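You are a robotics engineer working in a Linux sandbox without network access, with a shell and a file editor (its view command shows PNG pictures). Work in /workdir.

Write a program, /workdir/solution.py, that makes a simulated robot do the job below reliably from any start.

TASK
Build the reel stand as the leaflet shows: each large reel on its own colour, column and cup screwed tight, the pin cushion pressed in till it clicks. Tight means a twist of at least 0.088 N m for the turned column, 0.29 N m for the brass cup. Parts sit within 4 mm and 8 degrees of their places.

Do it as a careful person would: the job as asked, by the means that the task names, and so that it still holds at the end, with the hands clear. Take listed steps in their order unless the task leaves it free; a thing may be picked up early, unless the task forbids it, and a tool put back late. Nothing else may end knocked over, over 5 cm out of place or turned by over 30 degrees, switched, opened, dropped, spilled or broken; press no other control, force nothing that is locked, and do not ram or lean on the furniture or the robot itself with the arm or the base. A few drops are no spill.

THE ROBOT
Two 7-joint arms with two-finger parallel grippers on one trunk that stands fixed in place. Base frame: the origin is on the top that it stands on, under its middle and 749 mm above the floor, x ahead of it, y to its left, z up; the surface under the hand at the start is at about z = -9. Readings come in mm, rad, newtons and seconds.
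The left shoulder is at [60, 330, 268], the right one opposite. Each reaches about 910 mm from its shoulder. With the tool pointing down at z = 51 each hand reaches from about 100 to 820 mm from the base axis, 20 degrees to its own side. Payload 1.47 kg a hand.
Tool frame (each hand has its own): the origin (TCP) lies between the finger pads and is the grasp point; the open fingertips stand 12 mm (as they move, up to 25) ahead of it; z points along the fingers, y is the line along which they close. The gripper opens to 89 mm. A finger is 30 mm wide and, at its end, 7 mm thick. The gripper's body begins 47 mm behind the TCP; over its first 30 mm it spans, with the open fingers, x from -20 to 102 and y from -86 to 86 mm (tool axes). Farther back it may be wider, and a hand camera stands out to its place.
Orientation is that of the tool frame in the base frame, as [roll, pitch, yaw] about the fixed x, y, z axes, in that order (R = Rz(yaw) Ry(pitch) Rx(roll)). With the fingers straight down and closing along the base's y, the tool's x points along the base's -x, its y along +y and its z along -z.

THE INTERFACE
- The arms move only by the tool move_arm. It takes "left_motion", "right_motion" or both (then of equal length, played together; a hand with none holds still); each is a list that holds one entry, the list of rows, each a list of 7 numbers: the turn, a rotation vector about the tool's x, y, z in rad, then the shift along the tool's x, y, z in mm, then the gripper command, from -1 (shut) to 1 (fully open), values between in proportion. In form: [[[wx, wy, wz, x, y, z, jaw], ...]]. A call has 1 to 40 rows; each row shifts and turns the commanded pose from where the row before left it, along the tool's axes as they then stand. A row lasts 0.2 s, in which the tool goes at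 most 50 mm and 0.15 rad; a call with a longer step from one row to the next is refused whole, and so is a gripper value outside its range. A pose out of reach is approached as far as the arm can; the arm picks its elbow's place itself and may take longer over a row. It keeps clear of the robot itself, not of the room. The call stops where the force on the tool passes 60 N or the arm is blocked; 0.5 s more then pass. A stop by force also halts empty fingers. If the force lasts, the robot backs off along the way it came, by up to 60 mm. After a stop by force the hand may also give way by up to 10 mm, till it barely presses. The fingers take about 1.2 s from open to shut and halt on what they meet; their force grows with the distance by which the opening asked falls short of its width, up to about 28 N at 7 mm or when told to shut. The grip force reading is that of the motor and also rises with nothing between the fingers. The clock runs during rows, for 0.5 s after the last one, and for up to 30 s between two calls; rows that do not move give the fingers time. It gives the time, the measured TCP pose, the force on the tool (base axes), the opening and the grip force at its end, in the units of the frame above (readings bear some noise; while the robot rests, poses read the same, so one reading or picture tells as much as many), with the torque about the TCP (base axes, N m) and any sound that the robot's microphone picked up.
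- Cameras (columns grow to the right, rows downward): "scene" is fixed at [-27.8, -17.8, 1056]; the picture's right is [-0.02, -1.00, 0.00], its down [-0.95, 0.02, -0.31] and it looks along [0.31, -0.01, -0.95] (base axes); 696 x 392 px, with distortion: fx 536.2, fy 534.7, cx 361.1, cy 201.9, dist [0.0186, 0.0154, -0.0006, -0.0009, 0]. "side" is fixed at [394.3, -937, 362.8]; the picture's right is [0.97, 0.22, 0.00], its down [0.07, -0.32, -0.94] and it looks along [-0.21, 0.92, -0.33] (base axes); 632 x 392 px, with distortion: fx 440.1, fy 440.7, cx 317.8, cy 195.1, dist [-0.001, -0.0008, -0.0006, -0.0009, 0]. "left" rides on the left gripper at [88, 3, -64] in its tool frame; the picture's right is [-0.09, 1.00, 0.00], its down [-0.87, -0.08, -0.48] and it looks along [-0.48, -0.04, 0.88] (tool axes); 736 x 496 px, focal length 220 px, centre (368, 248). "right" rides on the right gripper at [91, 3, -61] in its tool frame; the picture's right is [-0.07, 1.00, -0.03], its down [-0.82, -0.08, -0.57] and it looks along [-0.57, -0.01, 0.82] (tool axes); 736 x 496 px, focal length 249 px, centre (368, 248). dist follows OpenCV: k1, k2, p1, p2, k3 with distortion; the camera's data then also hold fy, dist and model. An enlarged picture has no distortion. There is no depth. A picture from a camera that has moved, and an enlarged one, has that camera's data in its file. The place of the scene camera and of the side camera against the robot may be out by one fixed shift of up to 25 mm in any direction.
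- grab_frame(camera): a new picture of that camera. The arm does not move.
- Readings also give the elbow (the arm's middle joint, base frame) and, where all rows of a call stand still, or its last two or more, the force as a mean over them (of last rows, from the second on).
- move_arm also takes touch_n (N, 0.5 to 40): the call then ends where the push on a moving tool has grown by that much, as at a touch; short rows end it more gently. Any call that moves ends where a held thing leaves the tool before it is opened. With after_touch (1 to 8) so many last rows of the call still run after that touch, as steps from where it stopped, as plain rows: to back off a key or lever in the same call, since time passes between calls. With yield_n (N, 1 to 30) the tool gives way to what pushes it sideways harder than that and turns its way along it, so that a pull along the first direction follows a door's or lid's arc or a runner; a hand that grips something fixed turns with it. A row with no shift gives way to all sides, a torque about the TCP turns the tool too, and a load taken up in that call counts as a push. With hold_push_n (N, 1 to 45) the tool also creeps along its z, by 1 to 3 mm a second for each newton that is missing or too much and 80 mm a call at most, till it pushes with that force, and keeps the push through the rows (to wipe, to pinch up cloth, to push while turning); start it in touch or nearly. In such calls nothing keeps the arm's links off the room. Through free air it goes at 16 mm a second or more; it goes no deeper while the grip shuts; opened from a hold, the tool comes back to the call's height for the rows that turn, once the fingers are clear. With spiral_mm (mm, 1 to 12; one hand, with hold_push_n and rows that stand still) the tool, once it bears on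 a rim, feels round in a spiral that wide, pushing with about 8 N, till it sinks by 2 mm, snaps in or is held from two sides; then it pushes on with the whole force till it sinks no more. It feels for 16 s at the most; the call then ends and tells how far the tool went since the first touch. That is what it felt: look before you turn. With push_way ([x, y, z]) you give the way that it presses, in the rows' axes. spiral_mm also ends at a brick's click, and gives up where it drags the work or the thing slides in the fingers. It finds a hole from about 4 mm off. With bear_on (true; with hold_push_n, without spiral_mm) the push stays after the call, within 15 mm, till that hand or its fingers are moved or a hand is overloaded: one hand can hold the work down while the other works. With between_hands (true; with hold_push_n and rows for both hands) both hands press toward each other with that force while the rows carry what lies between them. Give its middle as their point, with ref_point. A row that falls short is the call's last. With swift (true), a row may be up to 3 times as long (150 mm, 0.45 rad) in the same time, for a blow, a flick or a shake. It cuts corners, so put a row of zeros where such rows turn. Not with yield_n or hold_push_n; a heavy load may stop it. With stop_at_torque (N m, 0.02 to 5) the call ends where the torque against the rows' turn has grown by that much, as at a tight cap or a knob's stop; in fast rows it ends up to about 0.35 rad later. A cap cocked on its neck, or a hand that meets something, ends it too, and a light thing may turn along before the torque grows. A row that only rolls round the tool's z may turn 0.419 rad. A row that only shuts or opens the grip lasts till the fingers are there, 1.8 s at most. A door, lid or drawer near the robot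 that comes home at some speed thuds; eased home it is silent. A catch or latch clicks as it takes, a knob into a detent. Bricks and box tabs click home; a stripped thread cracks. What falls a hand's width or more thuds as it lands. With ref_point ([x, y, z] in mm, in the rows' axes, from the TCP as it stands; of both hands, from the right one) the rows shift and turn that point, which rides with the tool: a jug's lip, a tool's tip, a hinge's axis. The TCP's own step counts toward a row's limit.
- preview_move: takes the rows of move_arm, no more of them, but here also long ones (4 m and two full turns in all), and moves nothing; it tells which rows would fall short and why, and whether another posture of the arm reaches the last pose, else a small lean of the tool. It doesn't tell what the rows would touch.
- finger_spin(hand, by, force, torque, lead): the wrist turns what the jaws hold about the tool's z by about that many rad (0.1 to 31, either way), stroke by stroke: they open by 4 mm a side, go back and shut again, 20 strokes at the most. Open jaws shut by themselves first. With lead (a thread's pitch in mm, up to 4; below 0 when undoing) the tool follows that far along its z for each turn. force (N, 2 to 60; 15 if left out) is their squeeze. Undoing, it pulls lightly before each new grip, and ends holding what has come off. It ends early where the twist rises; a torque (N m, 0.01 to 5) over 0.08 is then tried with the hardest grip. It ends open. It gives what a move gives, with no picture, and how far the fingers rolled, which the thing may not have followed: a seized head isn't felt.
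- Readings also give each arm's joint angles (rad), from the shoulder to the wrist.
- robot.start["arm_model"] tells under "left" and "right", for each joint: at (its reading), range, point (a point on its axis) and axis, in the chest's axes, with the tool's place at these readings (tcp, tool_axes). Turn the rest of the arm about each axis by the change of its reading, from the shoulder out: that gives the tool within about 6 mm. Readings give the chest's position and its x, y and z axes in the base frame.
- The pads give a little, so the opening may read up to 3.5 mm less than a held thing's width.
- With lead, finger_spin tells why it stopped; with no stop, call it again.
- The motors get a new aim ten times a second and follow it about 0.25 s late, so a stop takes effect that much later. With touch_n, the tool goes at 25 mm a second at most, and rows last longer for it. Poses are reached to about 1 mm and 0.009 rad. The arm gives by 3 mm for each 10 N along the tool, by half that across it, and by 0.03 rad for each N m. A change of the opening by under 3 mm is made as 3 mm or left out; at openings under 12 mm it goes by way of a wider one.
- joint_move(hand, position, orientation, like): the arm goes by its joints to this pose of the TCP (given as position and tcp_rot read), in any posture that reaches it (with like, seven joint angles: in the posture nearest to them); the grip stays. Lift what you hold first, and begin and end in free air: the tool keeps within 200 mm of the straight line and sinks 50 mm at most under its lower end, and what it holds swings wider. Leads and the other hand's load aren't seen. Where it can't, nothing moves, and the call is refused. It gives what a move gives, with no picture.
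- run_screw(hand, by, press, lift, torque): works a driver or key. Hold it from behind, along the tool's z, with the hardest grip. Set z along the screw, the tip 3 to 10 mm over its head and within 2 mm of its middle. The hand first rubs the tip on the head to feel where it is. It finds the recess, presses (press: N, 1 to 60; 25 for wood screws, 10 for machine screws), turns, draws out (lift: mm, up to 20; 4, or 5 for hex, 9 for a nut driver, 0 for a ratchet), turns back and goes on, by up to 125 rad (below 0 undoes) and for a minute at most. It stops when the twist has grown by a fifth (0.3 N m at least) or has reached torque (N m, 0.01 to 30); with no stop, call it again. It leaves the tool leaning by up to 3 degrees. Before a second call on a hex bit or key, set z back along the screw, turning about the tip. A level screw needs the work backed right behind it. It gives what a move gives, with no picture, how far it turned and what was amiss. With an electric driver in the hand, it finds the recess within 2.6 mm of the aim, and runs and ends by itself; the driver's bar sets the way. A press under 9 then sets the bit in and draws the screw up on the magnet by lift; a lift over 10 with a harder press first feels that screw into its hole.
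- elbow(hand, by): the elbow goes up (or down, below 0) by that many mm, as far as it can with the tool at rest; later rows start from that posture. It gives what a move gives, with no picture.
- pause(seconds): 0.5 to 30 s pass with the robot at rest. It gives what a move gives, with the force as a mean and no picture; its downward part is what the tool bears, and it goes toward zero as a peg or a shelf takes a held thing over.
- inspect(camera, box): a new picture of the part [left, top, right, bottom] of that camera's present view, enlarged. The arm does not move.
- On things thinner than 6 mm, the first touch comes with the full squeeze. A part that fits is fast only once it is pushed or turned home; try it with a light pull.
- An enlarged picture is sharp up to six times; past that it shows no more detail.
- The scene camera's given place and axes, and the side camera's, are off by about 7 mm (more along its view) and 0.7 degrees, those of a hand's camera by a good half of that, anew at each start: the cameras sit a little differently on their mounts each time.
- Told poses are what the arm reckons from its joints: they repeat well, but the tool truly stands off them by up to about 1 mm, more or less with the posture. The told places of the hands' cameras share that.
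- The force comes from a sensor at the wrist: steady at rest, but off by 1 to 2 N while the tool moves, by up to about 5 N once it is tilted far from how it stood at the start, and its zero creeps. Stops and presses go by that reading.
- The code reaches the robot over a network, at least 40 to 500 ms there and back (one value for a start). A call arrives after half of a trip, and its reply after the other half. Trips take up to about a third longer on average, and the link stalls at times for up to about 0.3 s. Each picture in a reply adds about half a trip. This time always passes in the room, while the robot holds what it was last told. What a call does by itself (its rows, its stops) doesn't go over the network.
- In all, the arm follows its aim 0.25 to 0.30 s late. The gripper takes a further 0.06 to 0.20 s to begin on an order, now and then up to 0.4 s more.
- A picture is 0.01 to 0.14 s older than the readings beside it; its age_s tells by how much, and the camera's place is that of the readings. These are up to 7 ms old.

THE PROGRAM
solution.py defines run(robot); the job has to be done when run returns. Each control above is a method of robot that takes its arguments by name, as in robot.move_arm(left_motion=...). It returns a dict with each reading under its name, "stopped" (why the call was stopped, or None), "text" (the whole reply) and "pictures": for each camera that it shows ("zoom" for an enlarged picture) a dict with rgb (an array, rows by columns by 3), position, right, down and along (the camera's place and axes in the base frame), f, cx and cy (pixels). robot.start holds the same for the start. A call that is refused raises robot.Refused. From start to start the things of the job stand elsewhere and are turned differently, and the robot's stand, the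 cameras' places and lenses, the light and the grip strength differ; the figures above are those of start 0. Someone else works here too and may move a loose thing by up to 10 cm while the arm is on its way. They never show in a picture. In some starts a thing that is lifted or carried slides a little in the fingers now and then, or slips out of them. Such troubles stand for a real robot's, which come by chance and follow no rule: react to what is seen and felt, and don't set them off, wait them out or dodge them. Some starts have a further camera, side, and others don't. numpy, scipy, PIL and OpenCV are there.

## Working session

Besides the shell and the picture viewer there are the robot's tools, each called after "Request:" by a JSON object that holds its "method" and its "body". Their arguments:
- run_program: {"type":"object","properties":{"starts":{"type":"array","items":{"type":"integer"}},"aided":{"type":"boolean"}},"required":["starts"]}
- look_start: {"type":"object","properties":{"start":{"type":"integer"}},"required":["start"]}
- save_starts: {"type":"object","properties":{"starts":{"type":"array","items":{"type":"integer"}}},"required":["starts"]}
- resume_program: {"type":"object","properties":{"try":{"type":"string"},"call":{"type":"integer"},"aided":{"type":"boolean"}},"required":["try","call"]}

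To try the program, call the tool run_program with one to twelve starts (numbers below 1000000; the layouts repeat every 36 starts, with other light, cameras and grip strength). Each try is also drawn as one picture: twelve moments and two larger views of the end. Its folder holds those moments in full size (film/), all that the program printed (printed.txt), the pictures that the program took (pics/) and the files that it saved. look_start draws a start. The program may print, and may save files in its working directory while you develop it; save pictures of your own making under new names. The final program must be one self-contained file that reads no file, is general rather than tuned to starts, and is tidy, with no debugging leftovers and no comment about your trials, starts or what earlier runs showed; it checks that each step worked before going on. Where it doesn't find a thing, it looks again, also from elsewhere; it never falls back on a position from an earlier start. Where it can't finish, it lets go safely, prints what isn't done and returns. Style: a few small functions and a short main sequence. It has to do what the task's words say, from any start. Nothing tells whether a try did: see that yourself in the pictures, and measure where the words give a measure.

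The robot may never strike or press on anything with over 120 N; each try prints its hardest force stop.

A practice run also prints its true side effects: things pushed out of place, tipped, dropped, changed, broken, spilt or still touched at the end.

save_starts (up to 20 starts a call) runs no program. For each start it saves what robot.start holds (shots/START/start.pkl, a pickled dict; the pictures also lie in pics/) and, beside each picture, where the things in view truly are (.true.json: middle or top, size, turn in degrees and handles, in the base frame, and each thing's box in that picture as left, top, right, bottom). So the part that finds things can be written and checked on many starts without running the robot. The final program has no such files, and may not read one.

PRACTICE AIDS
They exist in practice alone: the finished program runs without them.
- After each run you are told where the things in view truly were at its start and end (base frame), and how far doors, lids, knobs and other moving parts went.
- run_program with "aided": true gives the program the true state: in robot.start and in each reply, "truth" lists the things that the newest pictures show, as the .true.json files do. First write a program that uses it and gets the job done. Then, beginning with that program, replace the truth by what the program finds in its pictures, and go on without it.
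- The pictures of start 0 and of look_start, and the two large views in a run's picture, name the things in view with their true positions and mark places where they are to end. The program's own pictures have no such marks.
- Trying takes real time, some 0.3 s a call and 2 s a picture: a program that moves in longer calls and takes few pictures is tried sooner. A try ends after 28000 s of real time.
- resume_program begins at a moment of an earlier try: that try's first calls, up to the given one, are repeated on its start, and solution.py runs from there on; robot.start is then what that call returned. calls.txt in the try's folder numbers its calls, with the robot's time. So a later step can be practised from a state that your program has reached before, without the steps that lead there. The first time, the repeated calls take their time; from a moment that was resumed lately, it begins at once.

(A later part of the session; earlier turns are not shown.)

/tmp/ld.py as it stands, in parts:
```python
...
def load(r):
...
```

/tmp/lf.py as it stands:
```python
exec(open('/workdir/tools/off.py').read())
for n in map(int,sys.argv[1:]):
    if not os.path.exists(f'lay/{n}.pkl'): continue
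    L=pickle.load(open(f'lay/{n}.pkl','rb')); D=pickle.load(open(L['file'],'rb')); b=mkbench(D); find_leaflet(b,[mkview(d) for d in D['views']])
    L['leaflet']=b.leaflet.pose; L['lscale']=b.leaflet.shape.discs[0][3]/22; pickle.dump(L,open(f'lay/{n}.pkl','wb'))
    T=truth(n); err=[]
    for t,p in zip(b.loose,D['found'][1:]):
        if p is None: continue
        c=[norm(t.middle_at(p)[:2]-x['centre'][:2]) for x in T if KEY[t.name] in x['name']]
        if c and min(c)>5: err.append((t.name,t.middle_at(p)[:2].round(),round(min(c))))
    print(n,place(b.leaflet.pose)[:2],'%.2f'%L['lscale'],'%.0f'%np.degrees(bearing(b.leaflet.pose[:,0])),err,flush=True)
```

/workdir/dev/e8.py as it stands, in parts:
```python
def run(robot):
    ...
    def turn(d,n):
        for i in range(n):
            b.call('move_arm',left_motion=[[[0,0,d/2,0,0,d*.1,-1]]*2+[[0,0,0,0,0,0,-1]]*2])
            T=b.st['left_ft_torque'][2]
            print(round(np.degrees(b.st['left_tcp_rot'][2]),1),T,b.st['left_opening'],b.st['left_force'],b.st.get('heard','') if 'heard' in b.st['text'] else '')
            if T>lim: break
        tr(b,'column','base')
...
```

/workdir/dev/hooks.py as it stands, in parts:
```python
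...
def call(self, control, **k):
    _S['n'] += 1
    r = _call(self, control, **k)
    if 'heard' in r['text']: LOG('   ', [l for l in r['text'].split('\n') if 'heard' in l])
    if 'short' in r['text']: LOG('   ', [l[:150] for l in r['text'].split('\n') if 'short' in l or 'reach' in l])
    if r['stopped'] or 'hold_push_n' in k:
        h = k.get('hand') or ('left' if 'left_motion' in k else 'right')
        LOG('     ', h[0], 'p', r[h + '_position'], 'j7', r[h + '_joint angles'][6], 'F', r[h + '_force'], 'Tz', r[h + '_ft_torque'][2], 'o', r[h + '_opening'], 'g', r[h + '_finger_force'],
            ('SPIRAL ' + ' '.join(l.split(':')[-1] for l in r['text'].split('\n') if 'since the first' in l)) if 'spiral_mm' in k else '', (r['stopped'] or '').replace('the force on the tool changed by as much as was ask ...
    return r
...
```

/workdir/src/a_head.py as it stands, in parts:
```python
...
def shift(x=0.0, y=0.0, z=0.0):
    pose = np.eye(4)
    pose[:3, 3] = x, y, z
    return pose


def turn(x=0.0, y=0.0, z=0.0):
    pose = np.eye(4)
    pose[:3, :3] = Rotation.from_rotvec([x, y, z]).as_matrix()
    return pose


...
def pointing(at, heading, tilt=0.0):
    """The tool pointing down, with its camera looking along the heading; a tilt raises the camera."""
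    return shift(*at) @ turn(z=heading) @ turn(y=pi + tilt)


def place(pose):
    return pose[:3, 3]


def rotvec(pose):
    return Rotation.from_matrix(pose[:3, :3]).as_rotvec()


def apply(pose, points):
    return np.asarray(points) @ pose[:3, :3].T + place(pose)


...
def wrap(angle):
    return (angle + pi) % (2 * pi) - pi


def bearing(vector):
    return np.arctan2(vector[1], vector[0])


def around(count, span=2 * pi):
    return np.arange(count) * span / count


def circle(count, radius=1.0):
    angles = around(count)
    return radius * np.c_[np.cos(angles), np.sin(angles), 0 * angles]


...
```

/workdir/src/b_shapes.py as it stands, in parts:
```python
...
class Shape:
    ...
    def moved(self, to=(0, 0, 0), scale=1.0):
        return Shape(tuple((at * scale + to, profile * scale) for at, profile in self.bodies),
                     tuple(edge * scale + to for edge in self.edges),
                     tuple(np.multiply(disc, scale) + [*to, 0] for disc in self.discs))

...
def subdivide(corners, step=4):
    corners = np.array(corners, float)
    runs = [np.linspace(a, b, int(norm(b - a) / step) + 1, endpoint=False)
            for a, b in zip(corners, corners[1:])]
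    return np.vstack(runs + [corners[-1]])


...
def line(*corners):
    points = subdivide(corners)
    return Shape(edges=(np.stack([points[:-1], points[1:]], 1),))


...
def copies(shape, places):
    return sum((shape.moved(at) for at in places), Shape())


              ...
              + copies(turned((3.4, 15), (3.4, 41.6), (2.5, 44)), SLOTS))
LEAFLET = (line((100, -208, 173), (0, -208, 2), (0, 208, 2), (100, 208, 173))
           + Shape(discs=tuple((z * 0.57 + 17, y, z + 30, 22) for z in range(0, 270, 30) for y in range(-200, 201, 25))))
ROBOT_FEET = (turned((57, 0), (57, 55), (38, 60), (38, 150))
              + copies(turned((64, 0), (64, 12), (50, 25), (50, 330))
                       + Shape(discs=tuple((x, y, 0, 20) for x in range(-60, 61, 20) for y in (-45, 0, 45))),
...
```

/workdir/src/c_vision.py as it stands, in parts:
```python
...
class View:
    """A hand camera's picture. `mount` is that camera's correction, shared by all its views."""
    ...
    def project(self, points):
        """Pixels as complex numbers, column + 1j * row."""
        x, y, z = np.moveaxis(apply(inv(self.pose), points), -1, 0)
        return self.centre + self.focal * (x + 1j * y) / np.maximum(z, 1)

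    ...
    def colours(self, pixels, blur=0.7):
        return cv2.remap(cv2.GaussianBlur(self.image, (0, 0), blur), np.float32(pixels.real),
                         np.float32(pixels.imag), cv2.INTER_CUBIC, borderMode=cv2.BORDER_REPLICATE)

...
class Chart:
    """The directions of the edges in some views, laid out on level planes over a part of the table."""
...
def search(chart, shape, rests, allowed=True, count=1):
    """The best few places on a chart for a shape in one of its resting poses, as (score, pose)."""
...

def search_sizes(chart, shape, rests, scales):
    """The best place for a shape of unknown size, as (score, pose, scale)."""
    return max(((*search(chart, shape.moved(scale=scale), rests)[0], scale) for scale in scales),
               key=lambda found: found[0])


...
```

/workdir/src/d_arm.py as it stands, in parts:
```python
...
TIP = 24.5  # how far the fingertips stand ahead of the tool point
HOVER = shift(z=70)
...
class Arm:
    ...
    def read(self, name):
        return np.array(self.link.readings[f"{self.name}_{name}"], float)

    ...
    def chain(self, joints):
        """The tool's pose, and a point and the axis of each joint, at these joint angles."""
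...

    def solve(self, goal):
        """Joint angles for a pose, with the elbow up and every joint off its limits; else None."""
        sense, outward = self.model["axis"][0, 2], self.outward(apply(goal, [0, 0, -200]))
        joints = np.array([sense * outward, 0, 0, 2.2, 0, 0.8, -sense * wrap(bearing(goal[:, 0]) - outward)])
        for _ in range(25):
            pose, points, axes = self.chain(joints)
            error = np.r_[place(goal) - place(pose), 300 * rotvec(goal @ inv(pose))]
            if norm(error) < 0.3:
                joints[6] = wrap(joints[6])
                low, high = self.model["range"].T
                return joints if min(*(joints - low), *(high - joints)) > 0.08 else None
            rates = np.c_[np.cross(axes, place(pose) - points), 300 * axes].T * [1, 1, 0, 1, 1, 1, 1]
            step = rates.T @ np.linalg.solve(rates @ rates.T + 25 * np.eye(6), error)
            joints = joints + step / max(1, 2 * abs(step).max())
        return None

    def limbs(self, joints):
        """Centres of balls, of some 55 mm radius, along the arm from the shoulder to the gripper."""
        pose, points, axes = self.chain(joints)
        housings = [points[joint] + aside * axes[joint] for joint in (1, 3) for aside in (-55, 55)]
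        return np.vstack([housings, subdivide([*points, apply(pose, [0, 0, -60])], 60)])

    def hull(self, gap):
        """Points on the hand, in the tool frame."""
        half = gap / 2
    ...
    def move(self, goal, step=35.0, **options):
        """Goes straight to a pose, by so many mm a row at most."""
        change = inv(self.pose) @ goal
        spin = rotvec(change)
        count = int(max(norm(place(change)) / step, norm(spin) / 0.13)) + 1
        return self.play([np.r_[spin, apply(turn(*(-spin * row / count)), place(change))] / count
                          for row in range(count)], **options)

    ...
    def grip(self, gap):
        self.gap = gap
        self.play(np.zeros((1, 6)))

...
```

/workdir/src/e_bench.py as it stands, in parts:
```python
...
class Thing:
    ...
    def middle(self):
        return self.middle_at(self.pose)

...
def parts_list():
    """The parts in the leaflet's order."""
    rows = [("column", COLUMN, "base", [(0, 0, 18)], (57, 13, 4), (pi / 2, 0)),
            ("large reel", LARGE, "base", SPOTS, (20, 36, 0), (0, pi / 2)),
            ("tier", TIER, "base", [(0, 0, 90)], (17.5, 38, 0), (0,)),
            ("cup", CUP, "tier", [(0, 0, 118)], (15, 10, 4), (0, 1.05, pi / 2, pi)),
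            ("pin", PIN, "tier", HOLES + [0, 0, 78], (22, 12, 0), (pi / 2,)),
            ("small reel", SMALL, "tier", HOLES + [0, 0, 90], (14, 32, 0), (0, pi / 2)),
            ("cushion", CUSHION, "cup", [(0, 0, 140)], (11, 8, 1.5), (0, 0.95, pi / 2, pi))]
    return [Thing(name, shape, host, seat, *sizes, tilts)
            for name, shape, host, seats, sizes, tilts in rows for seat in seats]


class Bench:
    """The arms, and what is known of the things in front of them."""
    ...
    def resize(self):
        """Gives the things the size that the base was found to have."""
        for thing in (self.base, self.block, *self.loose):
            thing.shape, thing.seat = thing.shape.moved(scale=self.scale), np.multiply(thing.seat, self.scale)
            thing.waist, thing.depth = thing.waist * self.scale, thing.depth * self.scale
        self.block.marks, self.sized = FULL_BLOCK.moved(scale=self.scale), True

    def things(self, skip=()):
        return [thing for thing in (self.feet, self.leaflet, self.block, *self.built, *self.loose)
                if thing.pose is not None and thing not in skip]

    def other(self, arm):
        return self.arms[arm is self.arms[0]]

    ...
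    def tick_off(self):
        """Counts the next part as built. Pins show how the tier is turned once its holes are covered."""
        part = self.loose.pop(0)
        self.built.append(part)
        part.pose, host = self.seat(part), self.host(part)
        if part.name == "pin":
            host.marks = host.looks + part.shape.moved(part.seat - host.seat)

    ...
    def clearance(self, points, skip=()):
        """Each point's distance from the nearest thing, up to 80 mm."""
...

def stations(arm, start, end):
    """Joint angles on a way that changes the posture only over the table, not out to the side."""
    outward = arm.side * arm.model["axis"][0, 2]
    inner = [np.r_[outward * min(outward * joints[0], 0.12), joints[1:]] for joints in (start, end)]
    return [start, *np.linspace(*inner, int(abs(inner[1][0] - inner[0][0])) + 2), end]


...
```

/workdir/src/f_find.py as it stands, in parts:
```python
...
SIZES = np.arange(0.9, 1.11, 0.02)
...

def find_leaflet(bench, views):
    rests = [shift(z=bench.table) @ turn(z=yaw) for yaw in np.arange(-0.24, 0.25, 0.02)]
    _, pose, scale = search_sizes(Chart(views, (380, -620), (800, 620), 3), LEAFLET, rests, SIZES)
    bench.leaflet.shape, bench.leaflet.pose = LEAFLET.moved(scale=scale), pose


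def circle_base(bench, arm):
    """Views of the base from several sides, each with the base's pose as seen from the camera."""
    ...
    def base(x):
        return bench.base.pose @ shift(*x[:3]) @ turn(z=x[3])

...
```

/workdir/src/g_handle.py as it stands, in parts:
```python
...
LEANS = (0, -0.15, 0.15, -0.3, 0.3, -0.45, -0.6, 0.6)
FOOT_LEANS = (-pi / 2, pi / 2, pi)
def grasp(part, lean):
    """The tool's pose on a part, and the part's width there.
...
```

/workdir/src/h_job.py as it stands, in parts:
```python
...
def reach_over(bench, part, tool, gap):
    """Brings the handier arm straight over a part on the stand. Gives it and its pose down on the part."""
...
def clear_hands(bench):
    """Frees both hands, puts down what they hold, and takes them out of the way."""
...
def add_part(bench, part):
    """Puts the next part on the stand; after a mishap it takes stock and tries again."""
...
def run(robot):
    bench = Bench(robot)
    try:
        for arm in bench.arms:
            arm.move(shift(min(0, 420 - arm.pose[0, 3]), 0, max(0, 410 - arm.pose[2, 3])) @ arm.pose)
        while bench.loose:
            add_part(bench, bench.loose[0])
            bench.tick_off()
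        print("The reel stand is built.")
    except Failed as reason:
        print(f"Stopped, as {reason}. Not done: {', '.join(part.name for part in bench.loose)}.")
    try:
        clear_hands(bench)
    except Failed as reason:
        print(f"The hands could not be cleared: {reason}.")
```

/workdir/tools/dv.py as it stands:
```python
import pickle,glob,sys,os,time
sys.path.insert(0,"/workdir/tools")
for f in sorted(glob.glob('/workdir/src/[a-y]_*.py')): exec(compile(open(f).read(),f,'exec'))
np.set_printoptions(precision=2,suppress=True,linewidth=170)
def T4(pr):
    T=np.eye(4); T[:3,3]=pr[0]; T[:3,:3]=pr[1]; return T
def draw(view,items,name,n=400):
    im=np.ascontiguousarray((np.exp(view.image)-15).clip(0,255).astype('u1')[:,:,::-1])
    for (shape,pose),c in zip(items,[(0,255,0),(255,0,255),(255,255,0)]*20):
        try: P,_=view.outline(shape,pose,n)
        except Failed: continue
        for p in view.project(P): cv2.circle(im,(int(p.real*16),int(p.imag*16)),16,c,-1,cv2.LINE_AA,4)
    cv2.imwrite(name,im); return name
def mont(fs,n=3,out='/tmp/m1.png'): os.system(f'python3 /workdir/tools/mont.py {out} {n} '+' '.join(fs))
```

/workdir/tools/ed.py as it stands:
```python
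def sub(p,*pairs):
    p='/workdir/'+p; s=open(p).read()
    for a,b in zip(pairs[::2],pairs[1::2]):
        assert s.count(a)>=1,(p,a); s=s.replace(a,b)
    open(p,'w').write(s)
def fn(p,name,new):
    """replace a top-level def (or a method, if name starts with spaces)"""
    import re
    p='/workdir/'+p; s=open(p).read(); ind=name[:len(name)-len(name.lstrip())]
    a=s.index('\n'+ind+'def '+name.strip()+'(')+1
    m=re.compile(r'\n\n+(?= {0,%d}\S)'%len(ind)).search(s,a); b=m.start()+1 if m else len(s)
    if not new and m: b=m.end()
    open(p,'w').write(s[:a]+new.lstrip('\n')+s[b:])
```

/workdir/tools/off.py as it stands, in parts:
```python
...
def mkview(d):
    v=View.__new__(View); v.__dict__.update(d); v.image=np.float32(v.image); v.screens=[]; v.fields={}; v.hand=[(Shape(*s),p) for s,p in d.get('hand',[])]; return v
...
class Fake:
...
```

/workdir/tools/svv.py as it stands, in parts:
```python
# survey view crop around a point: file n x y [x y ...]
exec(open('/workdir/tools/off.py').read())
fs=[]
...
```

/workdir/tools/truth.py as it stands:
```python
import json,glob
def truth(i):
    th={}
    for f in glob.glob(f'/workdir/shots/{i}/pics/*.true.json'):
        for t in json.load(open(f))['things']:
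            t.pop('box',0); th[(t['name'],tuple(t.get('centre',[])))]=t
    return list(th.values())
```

View /tmp/m1.png

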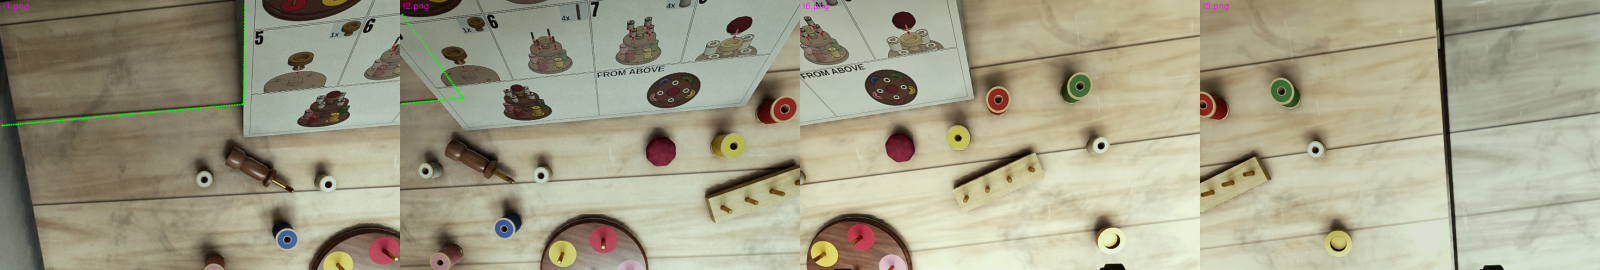

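```bash
cd /workdir && cat > /tmp/l3.py <<'E'
exec(open('/workdir/tools/off.py').read())
ims=[]
for n in (1,18):
    L=pickle.load(open(f'lay/{n}.pkl','rb')); D=pickle.load(open(L['file'],'rb')); V=[mkview(d) for d in D['views']]
    z,y=np.mgrid[220:-10:-.6,230:-230:-.6]; P=apply(L['leaflet'],np.dstack([(z-2)*100/171,y,z])*L['lscale'])
    im=np.where((y>0)[...,None] if n==1 else True,V[2].colours(V[2].project(P),.5),V[6].colours(V[6].project(P),.5)); im=np.ascontiguousarray((np.exp(im)-15).clip(0,255).astype('u1')[...,::-1])
    for zz in range(0,220,20): cv2.putText(im,'-%d'%zz,(0,int((220-zz)/.6)+4),0,.4,(0,0,255))
    for yy in range(-200,201,50): cv2.line(im,(int((230-yy)/.6),372),(int((230-yy)/.6),384),(0,0,255))
    ims.append(im)
cv2.imwrite('/tmp/m1.png',np.hstack(ims))
E
python3 /tmp/l3.py
```

```text
(no output)
```

View /tmp/m1.png

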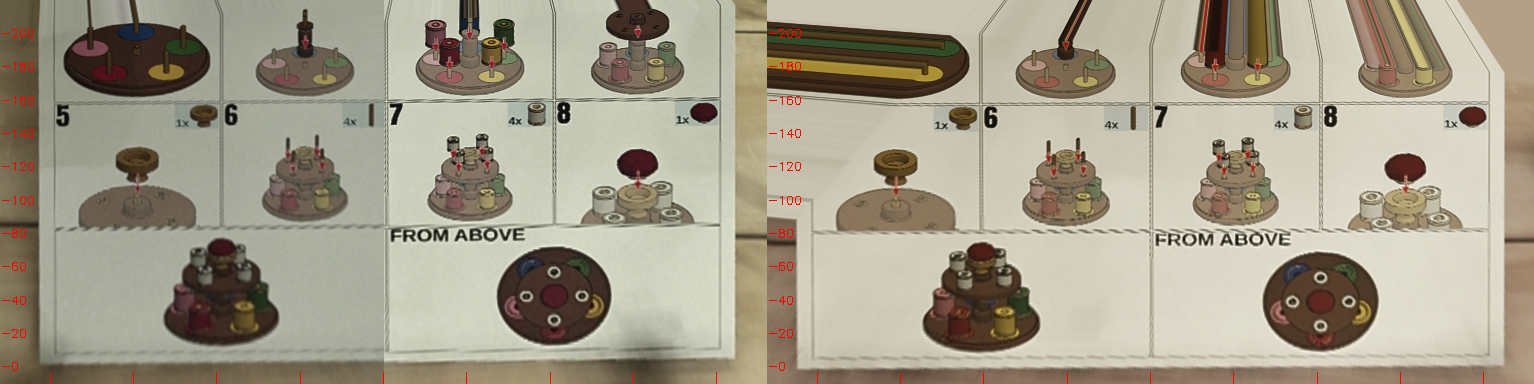

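```bash
cd /workdir && python3 - <<'E'
exec(open('/workdir/tools/ed.py').read())
sub('src/b_shapes.py','''(0, 208, 2), (100, 208, 173))
''','''(0, 208, 2), (100, 208, 173))
           + line((47, -200, 82), (47, 200, 82)) + line((4, 0, 9), (47, 0, 82))
           + copies(line((47, 0, 82), (100, 0, 173)), [(0, y, 0) for y in (-100, 0, 100)])
''')
sub('src/c_vision.py','def search_sizes(chart, shape, rests, scales):','def search_sizes(chart, shape, rests, scales, allowed=True):',
 'search(chart, shape.moved(scale=scale), rests)[0]','search(chart, shape.moved(scale=scale), rests, allowed)[0]')
fn('src/f_find.py','find_leaflet','''
def find_leaflet(bench, views):
    chart = Chart(views, (380, -620), (800, 620), 3)
    rests = [shift(z=bench.table) @ turn(z=yaw) for yaw in np.arange(-0.32, 0.33, 0.02)]
    _, pose, scale = search_sizes(chart, LEAFLET, rests, SIZES, abs(chart.cells[..., 1]) < 380)
    bench.leaflet.shape, bench.leaflet.pose = LEAFLET.moved(scale=scale), pose
''')
E
sed -i "s/^for n in map/_ss=search_sizes\ndef search_sizes(c,sh,r,sc,al=True):\n    x=_ss(c,sh,r,sc,al); y=_ss(c,sh,r,sc[::2],al\&(norm(c.cells-place(x[1])[:2],axis=2)>20)); print('%.2f > %.2f'%(x[0],y[0]),end=' '); return x\nfor n in map/" /tmp/lf.py
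export OMP_NUM_THREADS=1 OPENBLAS_NUM_THREADS=1; time (python3 /tmp/lf.py $(seq 0 17) > /tmp/a.txt & python3 /tmp/lf.py $(seq 18 35) > /tmp/b.txt; wait); cat /tmp/a.txt /tmp/b.txt | cut -c1-44 | paste - - -
```

```text
0.43 > 0.31 0 [524.   7.] 1.06 -7 []	0.43 > 0.28 1 [461. -59.] 0.98 -5 []	0.47 > 0.34 2 [512.  58.] 1.04 0 []
0.39 > 0.29 3 [554.  -2.] 0.98 6 []	0.43 > 0.24 4 [470. 118.] 0.98 -5 []	0.45 > 0.27 5 [515. -26.] 0.98 -2 []
0.48 > 0.32 6 [551.  64.] 1.00 -1 []	0.39 > 0.27 7 [ 560. -176.] 0.96 1 []	0.42 > 0.27 8 [560.   4.] 0.96 5 []
0.43 > 0.28 9 [506.  -8.] 0.96 1 []	0.39 > 0.29 10 [557.  67.] 1.08 -6 []	0.41 > 0.29 11 [557. -14.] 0.94 1 []
0.43 > 0.35 12 [503. 160.] 1.06 2 []	0.47 > 0.32 13 [512. 118.] 1.02 -2 []	0.38 > 0.29 14 [542. -29.] 1.08 -2 [('column
0.43 > 0.29 15 [545.  40.] 1.06 -1 []	0.37 > 0.29 16 [512. -32.] 1.04 -1 []	0.39 > 0.28 17 [536.  61.] 1.04 1 []
0.48 > 0.35 18 [476. 163.] 1.04 -1 []	0.42 > 0.30 19 [530.  19.] 1.00 5 []	0.46 > 0.34 20 [437.  79.] 1.06 -7 []
0.36 > 0.26 21 [530.   4.] 0.98 1 []	0.37 > 0.28 22 [557.  -8.] 0.94 -2 []	0.43 > 0.28 23 [557. -92.] 0.96 -1 []
0.42 > 0.27 24 [ 479. -161.] 0.96 0 []	0.38 > 0.27 25 [545.  -2.] 0.96 13 [('small 	0.45 > 0.34 26 [536. 178.] 1.08 -2 []
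0.38 > 0.28 27 [509. 124.] 1.06 7 []	0.44 > 0.31 28 [512. -56.] 0.98 -3 []	0.39 > 0.28 29 [557.  79.] 1.00 -5 []
0.45 > 0.30 31 [473.  73.] 1.08 1 []	0.48 > 0.35 32 [536. 106.] 1.04 -2 []	0.45 > 0.34 33 [524. -65.] 1.02 6 []
0.39 > 0.27 34 [566. 157.] 0.96 -5 []	0.38 > 0.25 35 [503.  37.] 0.96 -9 []	
real	2m9.890s
user	4m3.790s
sys	0m4.933s
```

```bash
cd /workdir && cat > /tmp/w.py <<'E'
exec(open('/workdir/tools/off.py').read())
ims=[]
for i,cam in ((7,'scene'),(0,'scene'),(9,'scene'),(28,'scene'),(30,'right'),(19,'left')):
    F=Fake(i); b=Bench(F); c=F.start['pictures'][cam]; v=View(c,np.eye(4)); im=np.ascontiguousarray(c['rgb'][...,::-1])
    for a in b.arms:
        j=a.read('joint angles'); p,P,A=a.chain(j)
        for k in (1,3):
            for s,col in((-55,(255,0,0)),(55,(0,0,255)),(0,(0,255,0))):
                q=P[k]+s*A[k]; px=v.project(q); r=55*v.focal/apply(inv(v.pose),q)[2]
                if r>0: cv2.circle(im,(int(px.real),int(px.imag)),int(r),col,1)
    ims.append(cv2.resize(im,(640,400)))
print(b.arms[1].model['axis'],b.arms[1].model['range'])
cv2.imwrite('/tmp/m1.png',np.vstack([np.hstack(ims[k:k+3]) for k in range(0,6,3)]))
E
python3 /tmp/w.py
```

```text
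[[ 0.    0.    1.  ]
 [-0.58  0.81  0.  ]
 [ 0.19  0.14  0.97]
 [-0.69  0.73  0.03]
 [ 0.69  0.67 -0.29]
 [-0.69  0.72  0.  ]
 [-0.    0.   -1.  ]] [[-3.05  3.05]
 [-2.02  2.06]
 [-3.05  3.05]
 [-0.05  3.16]
 [-3.05  3.05]
 [-1.66  3.11]
 [-3.05  3.05]]
```

View /tmp/m1.png

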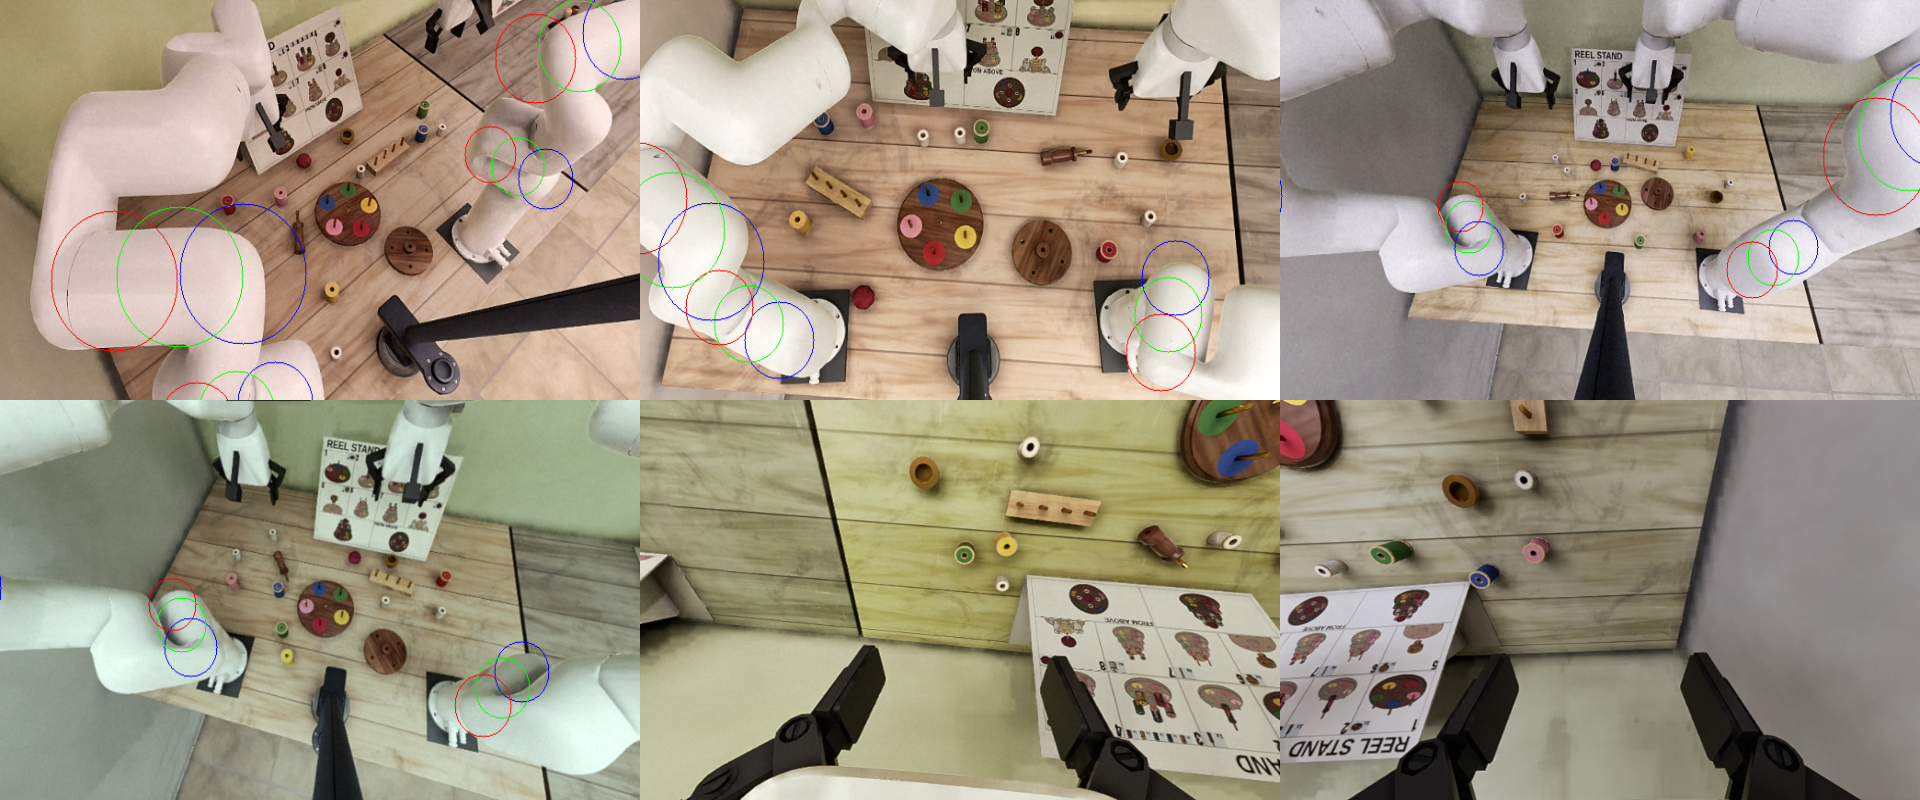

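```bash
cd /workdir && python3 - <<'E'
exec(open('/workdir/tools/ed.py').read())
fn('src/d_arm.py','    solve','''
    def solve(self, goal):
        """Joint angles for a pose, with the elbow up and every joint off its limits; else None.

        While the elbow is drawn back, the third joint turns the arm inward: the first would swing the elbow out.
        """
        sense, outward = self.model["axis"][0, 2], self.outward(apply(goal, [0, 0, -200]))
        joints = np.array([sense * outward, 0, 0, 2.2, 0, 0.8, -sense * wrap(bearing(goal[:, 0]) - outward)])
        for _ in range(25):
            swivel = joints[0] + joints[2]
            share = (swivel > 0) * np.clip(1 - 4 * joints[1], 0, 1)
            joints[[0, 2]] = swivel * (1 - share), swivel * share
            pose, points, axes = self.chain(joints)
            error = np.r_[place(goal) - place(pose), 300 * rotvec(goal @ inv(pose))]
            if norm(error) < 0.3:
                joints[6] = wrap(joints[6])
                low, high = self.model["range"].T
                return joints if min(*(joints - low), *(high - joints)) > 0.08 else None
            weights = np.sqrt([1 - share, 1, share, 1, 1, 1, 1])
            rates = np.c_[np.cross(axes, place(pose) - points), 300 * axes].T * weights
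            step = weights * (rates.T @ np.linalg.solve(rates @ rates.T + 25 * np.eye(6), error))
            joints = joints + step / max(1, 2 * abs(step).max())
        return None
''')
fn('src/d_arm.py','    limbs','''
    def limbs(self, joints):
        """Centres of balls, of some 55 mm radius, along the arm from the shoulder to the gripper."""
        pose, points, axes = self.chain(joints)
        housings = [points[joint] + aside * axes[joint] + share * (points[joint + 1] - points[joint])
                    for joint, aside in ((1, -65), (1, 15), (3, -25), (3, 70)) for share in (0, 0.45)]
        return np.vstack([housings, subdivide([*points, apply(pose, [0, 0, -60])], 60)])
''')
E
cat > /tmp/w.py <<'E'
exec(open('/workdir/tools/off.py').read())
b=Bench(Fake(30)); a=b.arms[0]
def old(self,goal):
        sense, outward = self.model["axis"][0, 2], self.outward(apply(goal, [0, 0, -200]))
        joints = np.array([sense * outward, 0, 0, 2.2, 0, 0.8, -sense * wrap(bearing(goal[:, 0]) - outward)])
        for _ in range(25):
            pose, points, axes = self.chain(joints)
            error = np.r_[place(goal) - place(pose), 300 * rotvec(goal @ inv(pose))]
            if norm(error) < 0.3:
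                joints[6] = wrap(joints[6]); low, high = self.model["range"].T
                return joints if min(*(joints - low), *(high - joints)) > 0.08 else None
            rates = np.c_[np.cross(axes, place(pose) - points), 300 * axes].T * [1, 1, 0, 1, 1, 1, 1]
            step = rates.T @ np.linalg.solve(rates @ rates.T + 25 * np.eye(6), error)
            joints = joints + step / max(1, 2 * abs(step).max())
print('block',a.limbs(old(a,pointing((420,261.5,399),pi,.35)))[:,1].max()+55)
for z in (30,200,400):
  print('z',z)
  for x in range(100,601,100):
    row=[]
    for y in range(-350,451,100):
        T=pointing((x,y,z),a.outward(np.array([x,y]))+pi); j=a.solve(T); k=old(a,T)
        row.append(('    --    ' if j is None else '%3.0f %+.1f %+.1f'%(a.limbs(j)[:,1].max()+55,j[1],j[2]))+('/ --' if k is None else '/%3.0f'%(a.limbs(k)[:,1].max()+55)))
    print(x,' | '.join('%17s'%r for r in row))
E
python3 /tmp/w.py
```

```text
block 483.8261852727491
z 30
100 386 +1.0 +0.0/386 | 386 +0.6 +0.0/386 | 386 +0.4 +0.0/386 | 395 +0.1 +0.6/386 |        --    /429 |        --    / -- |        --    / -- |        --    / -- |        --    / --
200 388 +1.0 +0.0/388 | 388 +0.7 +0.0/388 | 389 +0.4 +0.0/389 | 394 +0.2 +0.3/390 | 400 -0.1 +1.2/401 | 400 -0.7 +1.3/ -- |        --    / -- |        --    / -- |        --    / --
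300 390 +1.3 +0.0/390 | 391 +0.8 +0.0/391 | 392 +0.5 +0.0/392 | 393 +0.3 +0.0/393 | 399 +0.1 +0.5/395 | 405 -0.1 +0.7/427 | 428 -0.3 +0.4/459 | 459 -0.3 -0.0/459 | 505 -0.2 -0.0/505
400        --    / -- | 392 +0.9 +0.0/392 | 394 +0.6 +0.0/394 | 395 +0.4 +0.0/395 | 396 +0.3 +0.0/396 | 413 +0.1 +0.2/405 | 441 +0.0 +0.2/438 | 464 +0.0 -0.0/464 | 507 +0.1 -0.0/507
500        --    / -- |        --    / -- | 395 +0.9 +0.0/395 | 396 +0.6 +0.0/396 | 398 +0.5 +0.0/398 | 399 +0.4 +0.0/399 | 430 +0.3 +0.0/430 | 465 +0.3 -0.0/465 | 517 +0.3 -0.0/517
600        --    / -- |        --    / -- | 396 +1.3 +0.0/396 | 397 +0.9 +0.0/397 | 398 +0.7 +0.0/398 | 399 +0.6 +0.0/399 | 426 +0.5 +0.0/426 | 466 +0.5 -0.0/466 | 523 +0.6 -0.0/523
z 200
100 386 +0.8 +0.0/386 | 386 +0.4 +0.0/386 |        --    /386 | 400 -1.0 +1.2/460 | 400 -1.5 +1.0/559 | 403 -1.8 +0.7/644 | 430 -1.9 +0.4/682 | 405 -1.9 -0.0/405 | 505 -1.5 -0.0/505
200 388 +1.0 +0.0/388 | 388 +0.5 +0.0/388 | 396 +0.1 +0.5/389 | 400 -0.4 +1.1/435 | 400 -0.9 +0.9/514 | 404 -1.2 +0.7/583 | 431 -1.4 +0.4/577 | 437 -1.4 -0.0/437 | 505 -1.1 -0.0/505
300        --    / -- | 391 +0.6 +0.0/391 | 392 +0.2 +0.0/392 | 400 -0.1 +1.0/397 | 400 -0.4 +0.8/460 | 415 -0.7 +0.6/509 | 437 -0.8 +0.3/504 | 453 -0.8 -0.0/453 | 505 -0.7 -0.0/505
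400        --    / -- | 392 +0.8 +0.0/392 | 394 +0.4 +0.0/394 | 398 +0.2 +0.3/395 | 407 -0.1 +0.7/418 | 424 -0.3 +0.5/457 | 442 -0.4 +0.2/467 | 460 -0.4 -0.0/460 | 505 -0.3 -0.0/505
500        --    / -- |        --    / -- | 395 +0.7 +0.0/395 | 396 +0.4 +0.0/396 | 398 +0.2 +0.1/398 | 428 +0.1 +0.3/425 | 445 -0.0 +0.2/447 | 463 -0.1 -0.0/463 | 505 -0.0 -0.0/505
600        --    / -- |        --    / -- |        --    / -- | 397 +0.7 +0.0/397 | 398 +0.5 +0.0/398 | 404 +0.4 +0.0/404 | 435 +0.3 +0.0/435 | 465 +0.3 -0.0/465 | 516 +0.3 -0.0/516
z 400
100        --    / -- | 386 +0.5 +0.0/386 | 398 +0.1 +1.0/386 | 400 -0.7 +0.9/470 | 410 -1.0 +0.6/553 | 428 -1.2 +0.4/614 | 444 -1.3 +0.2/645 | 405 -1.3 -0.0/405 | 505 -1.1 -0.0/505
200        --    / -- | 388 +0.6 +0.0/388 | 396 +0.1 +0.6/389 | 400 -0.4 +0.9/445 | 409 -0.8 +0.6/515 | 428 -0.9 +0.4/564 | 444 -1.0 +0.2/554 | 441 -1.1 -0.0/441 | 505 -0.9 -0.0/505
300        --    / -- |        --    / -- | 392 +0.3 +0.0/392 | 400 -0.1 +0.9/402 | 411 -0.5 +0.6/467 | 429 -0.6 +0.4/508 | 444 -0.7 +0.2/499 | 453 -0.8 -0.0/453 | 505 -0.7 -0.0/505
400        --    / -- |        --    / -- | 394 +0.5 +0.0/394 | 398 +0.2 +0.3/395 | 411 -0.1 +0.6/424 | 430 -0.3 +0.4/462 | 445 -0.4 +0.2/468 | 459 -0.4 -0.0/459 | 505 -0.4 -0.0/505
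500        --    / -- |        --    / -- |        --    / -- | 396 +0.5 +0.0/396 | 398 +0.2 +0.1/398 | 429 +0.0 +0.4/427 | 445 -0.1 +0.2/448 | 463 -0.1 -0.0/463 | 505 -0.0 -0.0/505
600        --    / -- |        --    / -- |        --    / -- |        --    / -- |        --    / -- | 399 +0.4 +0.0/399 | 434 +0.3 +0.0/434 | 465 +0.3 -0.0/465 | 517 +0.3 -0.0/517
```

```bash
cd /workdir && python3 - <<'E'
exec(open('/workdir/tools/ed.py').read())
fn('src/d_arm.py','    solve','''
    def converge(self, joints, goal, still):
        """Moves the joint angles, all but one, till the tool is at the goal. Tells whether it got there."""
        for _ in range(25):
            pose, points, axes = self.chain(joints)
            error = np.r_[place(goal) - place(pose), 300 * rotvec(goal @ inv(pose))]
            if norm(error) < 0.3:
                return True
            rates = np.c_[np.cross(axes, place(pose) - points), 300 * axes].T * (np.arange(7) != still)
            step = rates.T @ np.linalg.solve(rates @ rates.T + 25 * np.eye(6), error)
            joints += step / max(1, 2 * abs(step).max())
        return False

    def solve(self, goal):
        """Joint angles for a pose, with the elbow up and every joint off its limits; else None."""
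        sense, outward = self.model["axis"][0, 2], self.outward(apply(goal, [0, 0, -200]))
        joints = np.array([sense * outward, 0, 0, 2.2, 0, 0.8, -sense * wrap(bearing(goal[:, 0]) - outward)])
        if not self.converge(joints, goal, 2):
            return None
        swivel = np.clip(joints[0] + 0.25, 0, 1) * np.clip(1 - 4 * joints[1], 0, 1)
        joints[[0, 2]] += -swivel, swivel  # an elbow that is drawn back must not swing out toward a wall
        reached, (low, high) = self.converge(joints, goal, 0), self.model["range"].T
        joints[6] = wrap(joints[6])
        return joints if reached and min(*(joints - low), *(high - joints)) > 0.08 else None
''')
E
cat > tools/sim.py <<'E'
# kinematics-only run of the whole job on saved layouts
exec(open('/workdir/tools/off.py').read())
class Kin(Fake):
    def bind(s,b): s.arms={a.name:a for a in b.arms}; s.ext=[]; s.b=b
    def at(s,a,j,gap=None):
        T=a.chain(j)[0]; gap=a.read('opening') if gap is None else gap
        s.ext.append(max(a.limbs(j)[:,1].max()+55,apply(T,a.hull(gap))[:,1].max()))
        return {a.name+'_position':place(T),a.name+'_tcp_rot':Rotation.from_matrix(T[:3,:3]).as_euler('xyz'),a.name+'_joint angles':j,a.name+'_opening':gap,'text':'snap','stopped':None}
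    def joint_move(s,hand,like,**k):
        a=s.arms[hand]
        for j in np.linspace(a.read('joint angles'),like,8): r=s.at(a,j)
        return r
    def preview_move(s,**k): return dict(text='')
    def move_arm(s,**k):
        a=s.arms['left' if 'left_motion' in k else 'right']; T=a.pose; j=a.read('joint angles')
        for row in k[a.name+'_motion'][0]: T=T@shift(*row[3:6])@turn(*row[:3])
        assert a.converge(j,T,-1)
        return s.at(a,j,a.gap or None)
def load(n):
    L=pickle.load(open(f'/workdir/lay/{n}.pkl','rb')); F=Kin(int(str(n).split('_')[0])); b=Bench(F); F.bind(b)
    b.base.pose=L['base']; b.leaflet.pose=L['leaflet']; b.leaflet.shape=LEAFLET.moved(scale=L.get('lscale',1)); b.scale=L['scale']; b.resize(); b.surveys=2
    for _ in range(L['built']-1): b.tick_off()
    for t,p in zip([b.block]+b.loose,L['found']): t.pose=p
    return b,F
locate=lambda b,a,t:t.pose
def take(arm,goal,width): arm.grip(width+14); arm.move(goal); arm.grip(width)
def screw(b,part,*a):
    tool,width=grasp(part,0); arm,g=reach_over(b,part,tool,width+14); return arm
def press_home(b,part,told): return reach_over(b,part,shift(z=part.height+TIP),0)[0]
def check_seated(*a): pass
def survey(b): raise KeyboardInterrupt
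_hover=hover
def hover(b,options,what):
    r=_hover(b,options,what); c=next(o[0] for o in options if o[2] is r[1])
    if c>float(os.environ.get('C',12)): out.append('%s %s (%d,%d) c%.0f/%d%s'%(what.replace('the ',''),r[0].name[0],*place(r[1])[:2],c,sum(o[0]<np.inf for o in options),' l%.1f'%r[3] if len(r)>3 and r[3] is not None else ''))
    return r
def simulate(n,b,F):
    global out; out=[]; t0=time.time()
    for arm in b.arms: arm.move(shift(min(0,420-arm.pose[0,3]),0,max(0,410-arm.pose[2,3]))@arm.pose)
    clear_hands(b); e0=max(F.ext); F.ext.clear(); ymax=max(t.middle[1] for t in b.loose if t.pose is not None)
    while b.loose:
        p=b.loose[0]; m=None if p.pose is None else p.middle[:2].round()
        try: add_part(b,p)
        except KeyboardInterrupt:
            out.append(f'FAIL {p.name} {m}')
            for a in b.arms: a.load=None
        except Failed as e: out.append(f'FAIL2 {e}')
        b.tick_off()
        if '_' in str(n): break
    print(n,'%.0fs'%(time.time()-t0),'ext %.0f %.0f y %.0f b %.0f |'%(e0,max(F.ext or [0]),ymax,b.base.pose[1,3]),'; '.join(out),flush=True)
if __name__=='__main__' and 'sim.py' in sys.argv[0]:
    for n in sys.argv[1:]: simulate(n,*load(n))
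E
cat > tools/simall <<'E'
export OMP_NUM_THREADS=1 OPENBLAS_NUM_THREADS=1; cd /workdir; printf '%s\n' ${@:-$(ls lay | grep -v _ | sed 's/.pkl//')} | xargs -P2 -n1 python3 tools/sim.py 2>&1 | grep -vE '^[a-z ]+: ' | sort -n
E
chmod +x tools/simall; time tools/simall
```

```text
Still running in the background as job /tmp/bash_jobs.1000/a90d13d54119 (pid 7296).
```

```bash
ps aux | grep sim.py | head; cat /tmp/bash_jobs.1000/a90d13d54119/stdout
```

```text
agent     7304  0.0  0.0   3528  2396 ?        S    21:03   0:00 xargs -P2 -n1 python3 tools/sim.py
agent     7689  0.0  0.0   4320  2692 ?        S    21:23   0:00 grep sim.py
```

```bash
cat /tmp/bash_jobs.1000/a90d13d54119/stdout | sed 's/small reel/sm/g; s/large reel/lg/g; s/column/col/g' | cut -c1-260
```

```text
0 81s ext 454 471 y 371 b 66 | col r (402,-209) c21/4 l-1.6
1 87s ext 537 454 y 319 b 64 | col l (400,-6) c21/4 l-1.6
2 79s ext 485 632 y 575 b 119 | col l (351,291) c21/3 l-1.6
3 69s ext 546 517 y 361 b -5 | col r (409,-165) c21/4 l-1.6
4 64s ext 718 598 y 519 b 133 | FAIL col [417. -95.]; FAIL sm [ 93. 252.]
5 65s ext 526 466 y 363 b 54 | col l (341,282) c21/3 l-1.6
6 63s ext 533 525 y 415 b 24 | col l (379,-205) c21/4 l-1.6
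7 60s ext 455 470 y 255 b -105 | col r (334,42) c21/4 l-1.6; FAIL lg None
8 65s ext 527 462 y 376 b -29 | col l (259,121) c21/3 l-1.6
9 65s ext 537 448 y 338 b 39 | col l (265,210) c21/4 l-1.6
10 84s ext 543 540 y 483 b 69 | col l (163,129) c21/4 l-1.6
11 82s ext 511 465 y 316 b 23 | col r (137,-3) c21/3 l-1.6
12 78s ext 522 488 y 431 b 112 | col l (307,333) c21/9 l-1.6
13 79s ext 487 527 y 454 b 93 | col l (498,441) c25/2 l-1.6
14 77s ext 566 465 y 367 b -28 | col r (237,240) c22/2 l-1.6
15 76s ext 537 468 y 381 b 56 | col l (194,65) c21/3 l-1.6
16 73s ext 454 458 y 255 b -68 | col r (150,154) c22/2 l-1.6
17 75s ext 507 467 y 324 b 18 | col l (293,227) c22/4 l-1.6
18 74s ext 504 495 y 434 b 176 | FAIL col [271. 379.]
19 72s ext 578 479 y 395 b 42 | col r (397,-107) c21/4 l-1.6; pin l (174,393) c13/25 l-0.5; pin l (140,393) c15/13 l-0.6
20 76s ext 613 491 y 432 b 145 | col l (341,323) c21/4 l-1.6; lg r (14,80) c19/2 l-0.5
21 73s ext 503 469 y 360 b -30 | col r (475,-170) c24/8 l-1.6
22 77s ext 487 492 y 332 b -41 | col l (307,230) c21/4 l-1.6
23 68s ext 583 461 y 344 b 6 | col r (384,170) c21/4 l-1.6
24 69s ext 458 464 y 283 b -90 | col r (265,284) c22/2 l-1.6
25 68s ext 451 465 y 312 b 11 | col l (212,135) c21/11 l-1.6
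26 66s ext 569 516 y 435 b 87 | col r (465,110) c21/4 l-1.6
27 70s ext 550 486 y 398 b 122 | col l (435,326) c23/2 l-1.6
28 73s ext 539 487 y 407 b 60 | col l (393,242) c20/4 l-1.6
29 68s ext 488 477 y 333 b 70 | FAIL col [521.  90.]
31 74s ext 545 498 y 358 b 21 | col r (406,65) c22/4 l-1.6
32 72s ext 488 503 y 439 b 171 | col r (263,354) c24/2 l-1.6
33 66s ext 511 463 y 241 b -73 | col r (444,-11) c26/3 l-1.6
34 68s ext 470 491 y 420 b 165 | col l (482,187) c21/4 l-1.6
35 63s ext 445 472 y 405 b 9 | FAIL col [196. 253.]
```

```bash
cd /workdir && python3 - <<'E'
exec(open('/workdir/tools/ed.py').read())
fn('src/e_bench.py','stations','''
def stations(start, end):
    """Joint angles on a way that changes the posture only over the table, not out to the side."""
    first, last = (np.r_[max(joints[0], -0.12 - joints[2]), joints[1:]] for joints in (start, end))
    return [start, *np.linspace(first, last, int(abs((last - first)[[0, 2]].sum())) + 2), end]
''')
sub('src/e_bench.py','stations(arm, ','stations(')
sub('src/h_job.py','max(0, 410 - arm.pose[2, 3])','max(0, 300 - arm.pose[2, 3])')
E
cat > tools/why.py <<'E'
exec(open('/workdir/tools/sim.py').read())
n=sys.argv[1]; b,F=load(n); xy=np.array(eval(sys.argv[2]))
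part=min((t for t in b.loose if t.pose is not None),key=lambda t:norm(t.middle[:2]-xy))
while b.loose[0] is not part: b.tick_off()
rows=[]
for arm in b.arms:
  level=0 if part.pose[2,2]>.99 else bearing(part.pose[2])
  for lean in LEANS+FOOT_LEANS:
    t,w=grasp(part,lean)
    for sp in around(24):
        tool=part.pose@turn(z=level+sp)@t; hand=apply(tool,arm.hull(w+10))
        if hand[:,2].min()<b.table+.3 or tool[2,2]>-.5: continue
        rooms={(x.name,*x.middle[:2].round()):b.clearance(hand,[y for y in b.things() if y is not x]) for x in b.things([part])}
        k=min(rooms,key=lambda k:rooms[k].min()); j=arm.solve(tool); ap=-99
        if j is not None and arm.solve(HOVER@tool) is not None:
            o=b.other(arm); pk=o.limbs(o.solve(o.home)); ap=min(cdist(arm.limbs(j),pk).min()-130,cdist(hand,pk).min()-55); lc=b.clearance(arm.limbs(j)[-6:-1],[part]).min()-45
            rows.append((min(ap,rooms[k].min(),lc),'%s lean %.2f spin %.0f room %.1f %s at %s apart %.0f limb %.0f'%(arm.name,lean,np.degrees(sp),rooms[k].min(),k[0],arm.hull(w+10)[rooms[k].argmin()].round(),ap,lc)))
for r in sorted(rows,reverse=True)[:4]: print(n,r[1])
E
for a in "4 417,-95" "4 93,252" "18 271,379" "29 521,90" "35 196,253"; do python3 tools/why.py $a; done
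```

```text
4 right lean 1.57 spin 0 room 2.3 leaflet at [  0. -31.   3.] apart 313 limb 21
4 right lean -1.57 spin 180 room 2.3 leaflet at [ 0. 31.  3.] apart 313 limb 21
4 left lean 1.57 spin 0 room 2.3 leaflet at [  0. -31.   3.] apart 292 limb 21
4 left lean -1.57 spin 180 room 2.3 leaflet at [ 0. 31.  3.] apart 292 limb 21
4 right lean -0.60 spin 60 room 1.4 robot at [ 3. 21. 24.] apart 10 limb 18
4 right lean 0.60 spin 240 room 0.4 robot at [102. -18. -52.] apart 10 limb 18
4 right lean -0.45 spin 75 room -0.2 robot at [-9. 25. 24.] apart -4 limb 13
4 right lean -0.60 spin 45 room -4.5 robot at [-25.  64. -47.] apart 4 limb 29
29 right lean 1.57 spin 0 room 2.4 leaflet at [-17. -52. -32.] apart 237 limb 23
29 left lean 1.57 spin 0 room 2.4 leaflet at [-17. -52. -32.] apart 380 limb 22
29 right lean -1.57 spin 180 room 2.4 leaflet at [ 17.  52. -32.] apart 237 limb 23
29 left lean -1.57 spin 180 room 2.4 leaflet at [ 17.  52. -32.] apart 380 limb 22
35 right lean -1.57 spin 180 room 19.1 robot at [15. 30. 11.] apart -13 limb 35
35 right lean 1.57 spin 0 room 19.1 robot at [-15. -30.  11.] apart -13 limb 35
```

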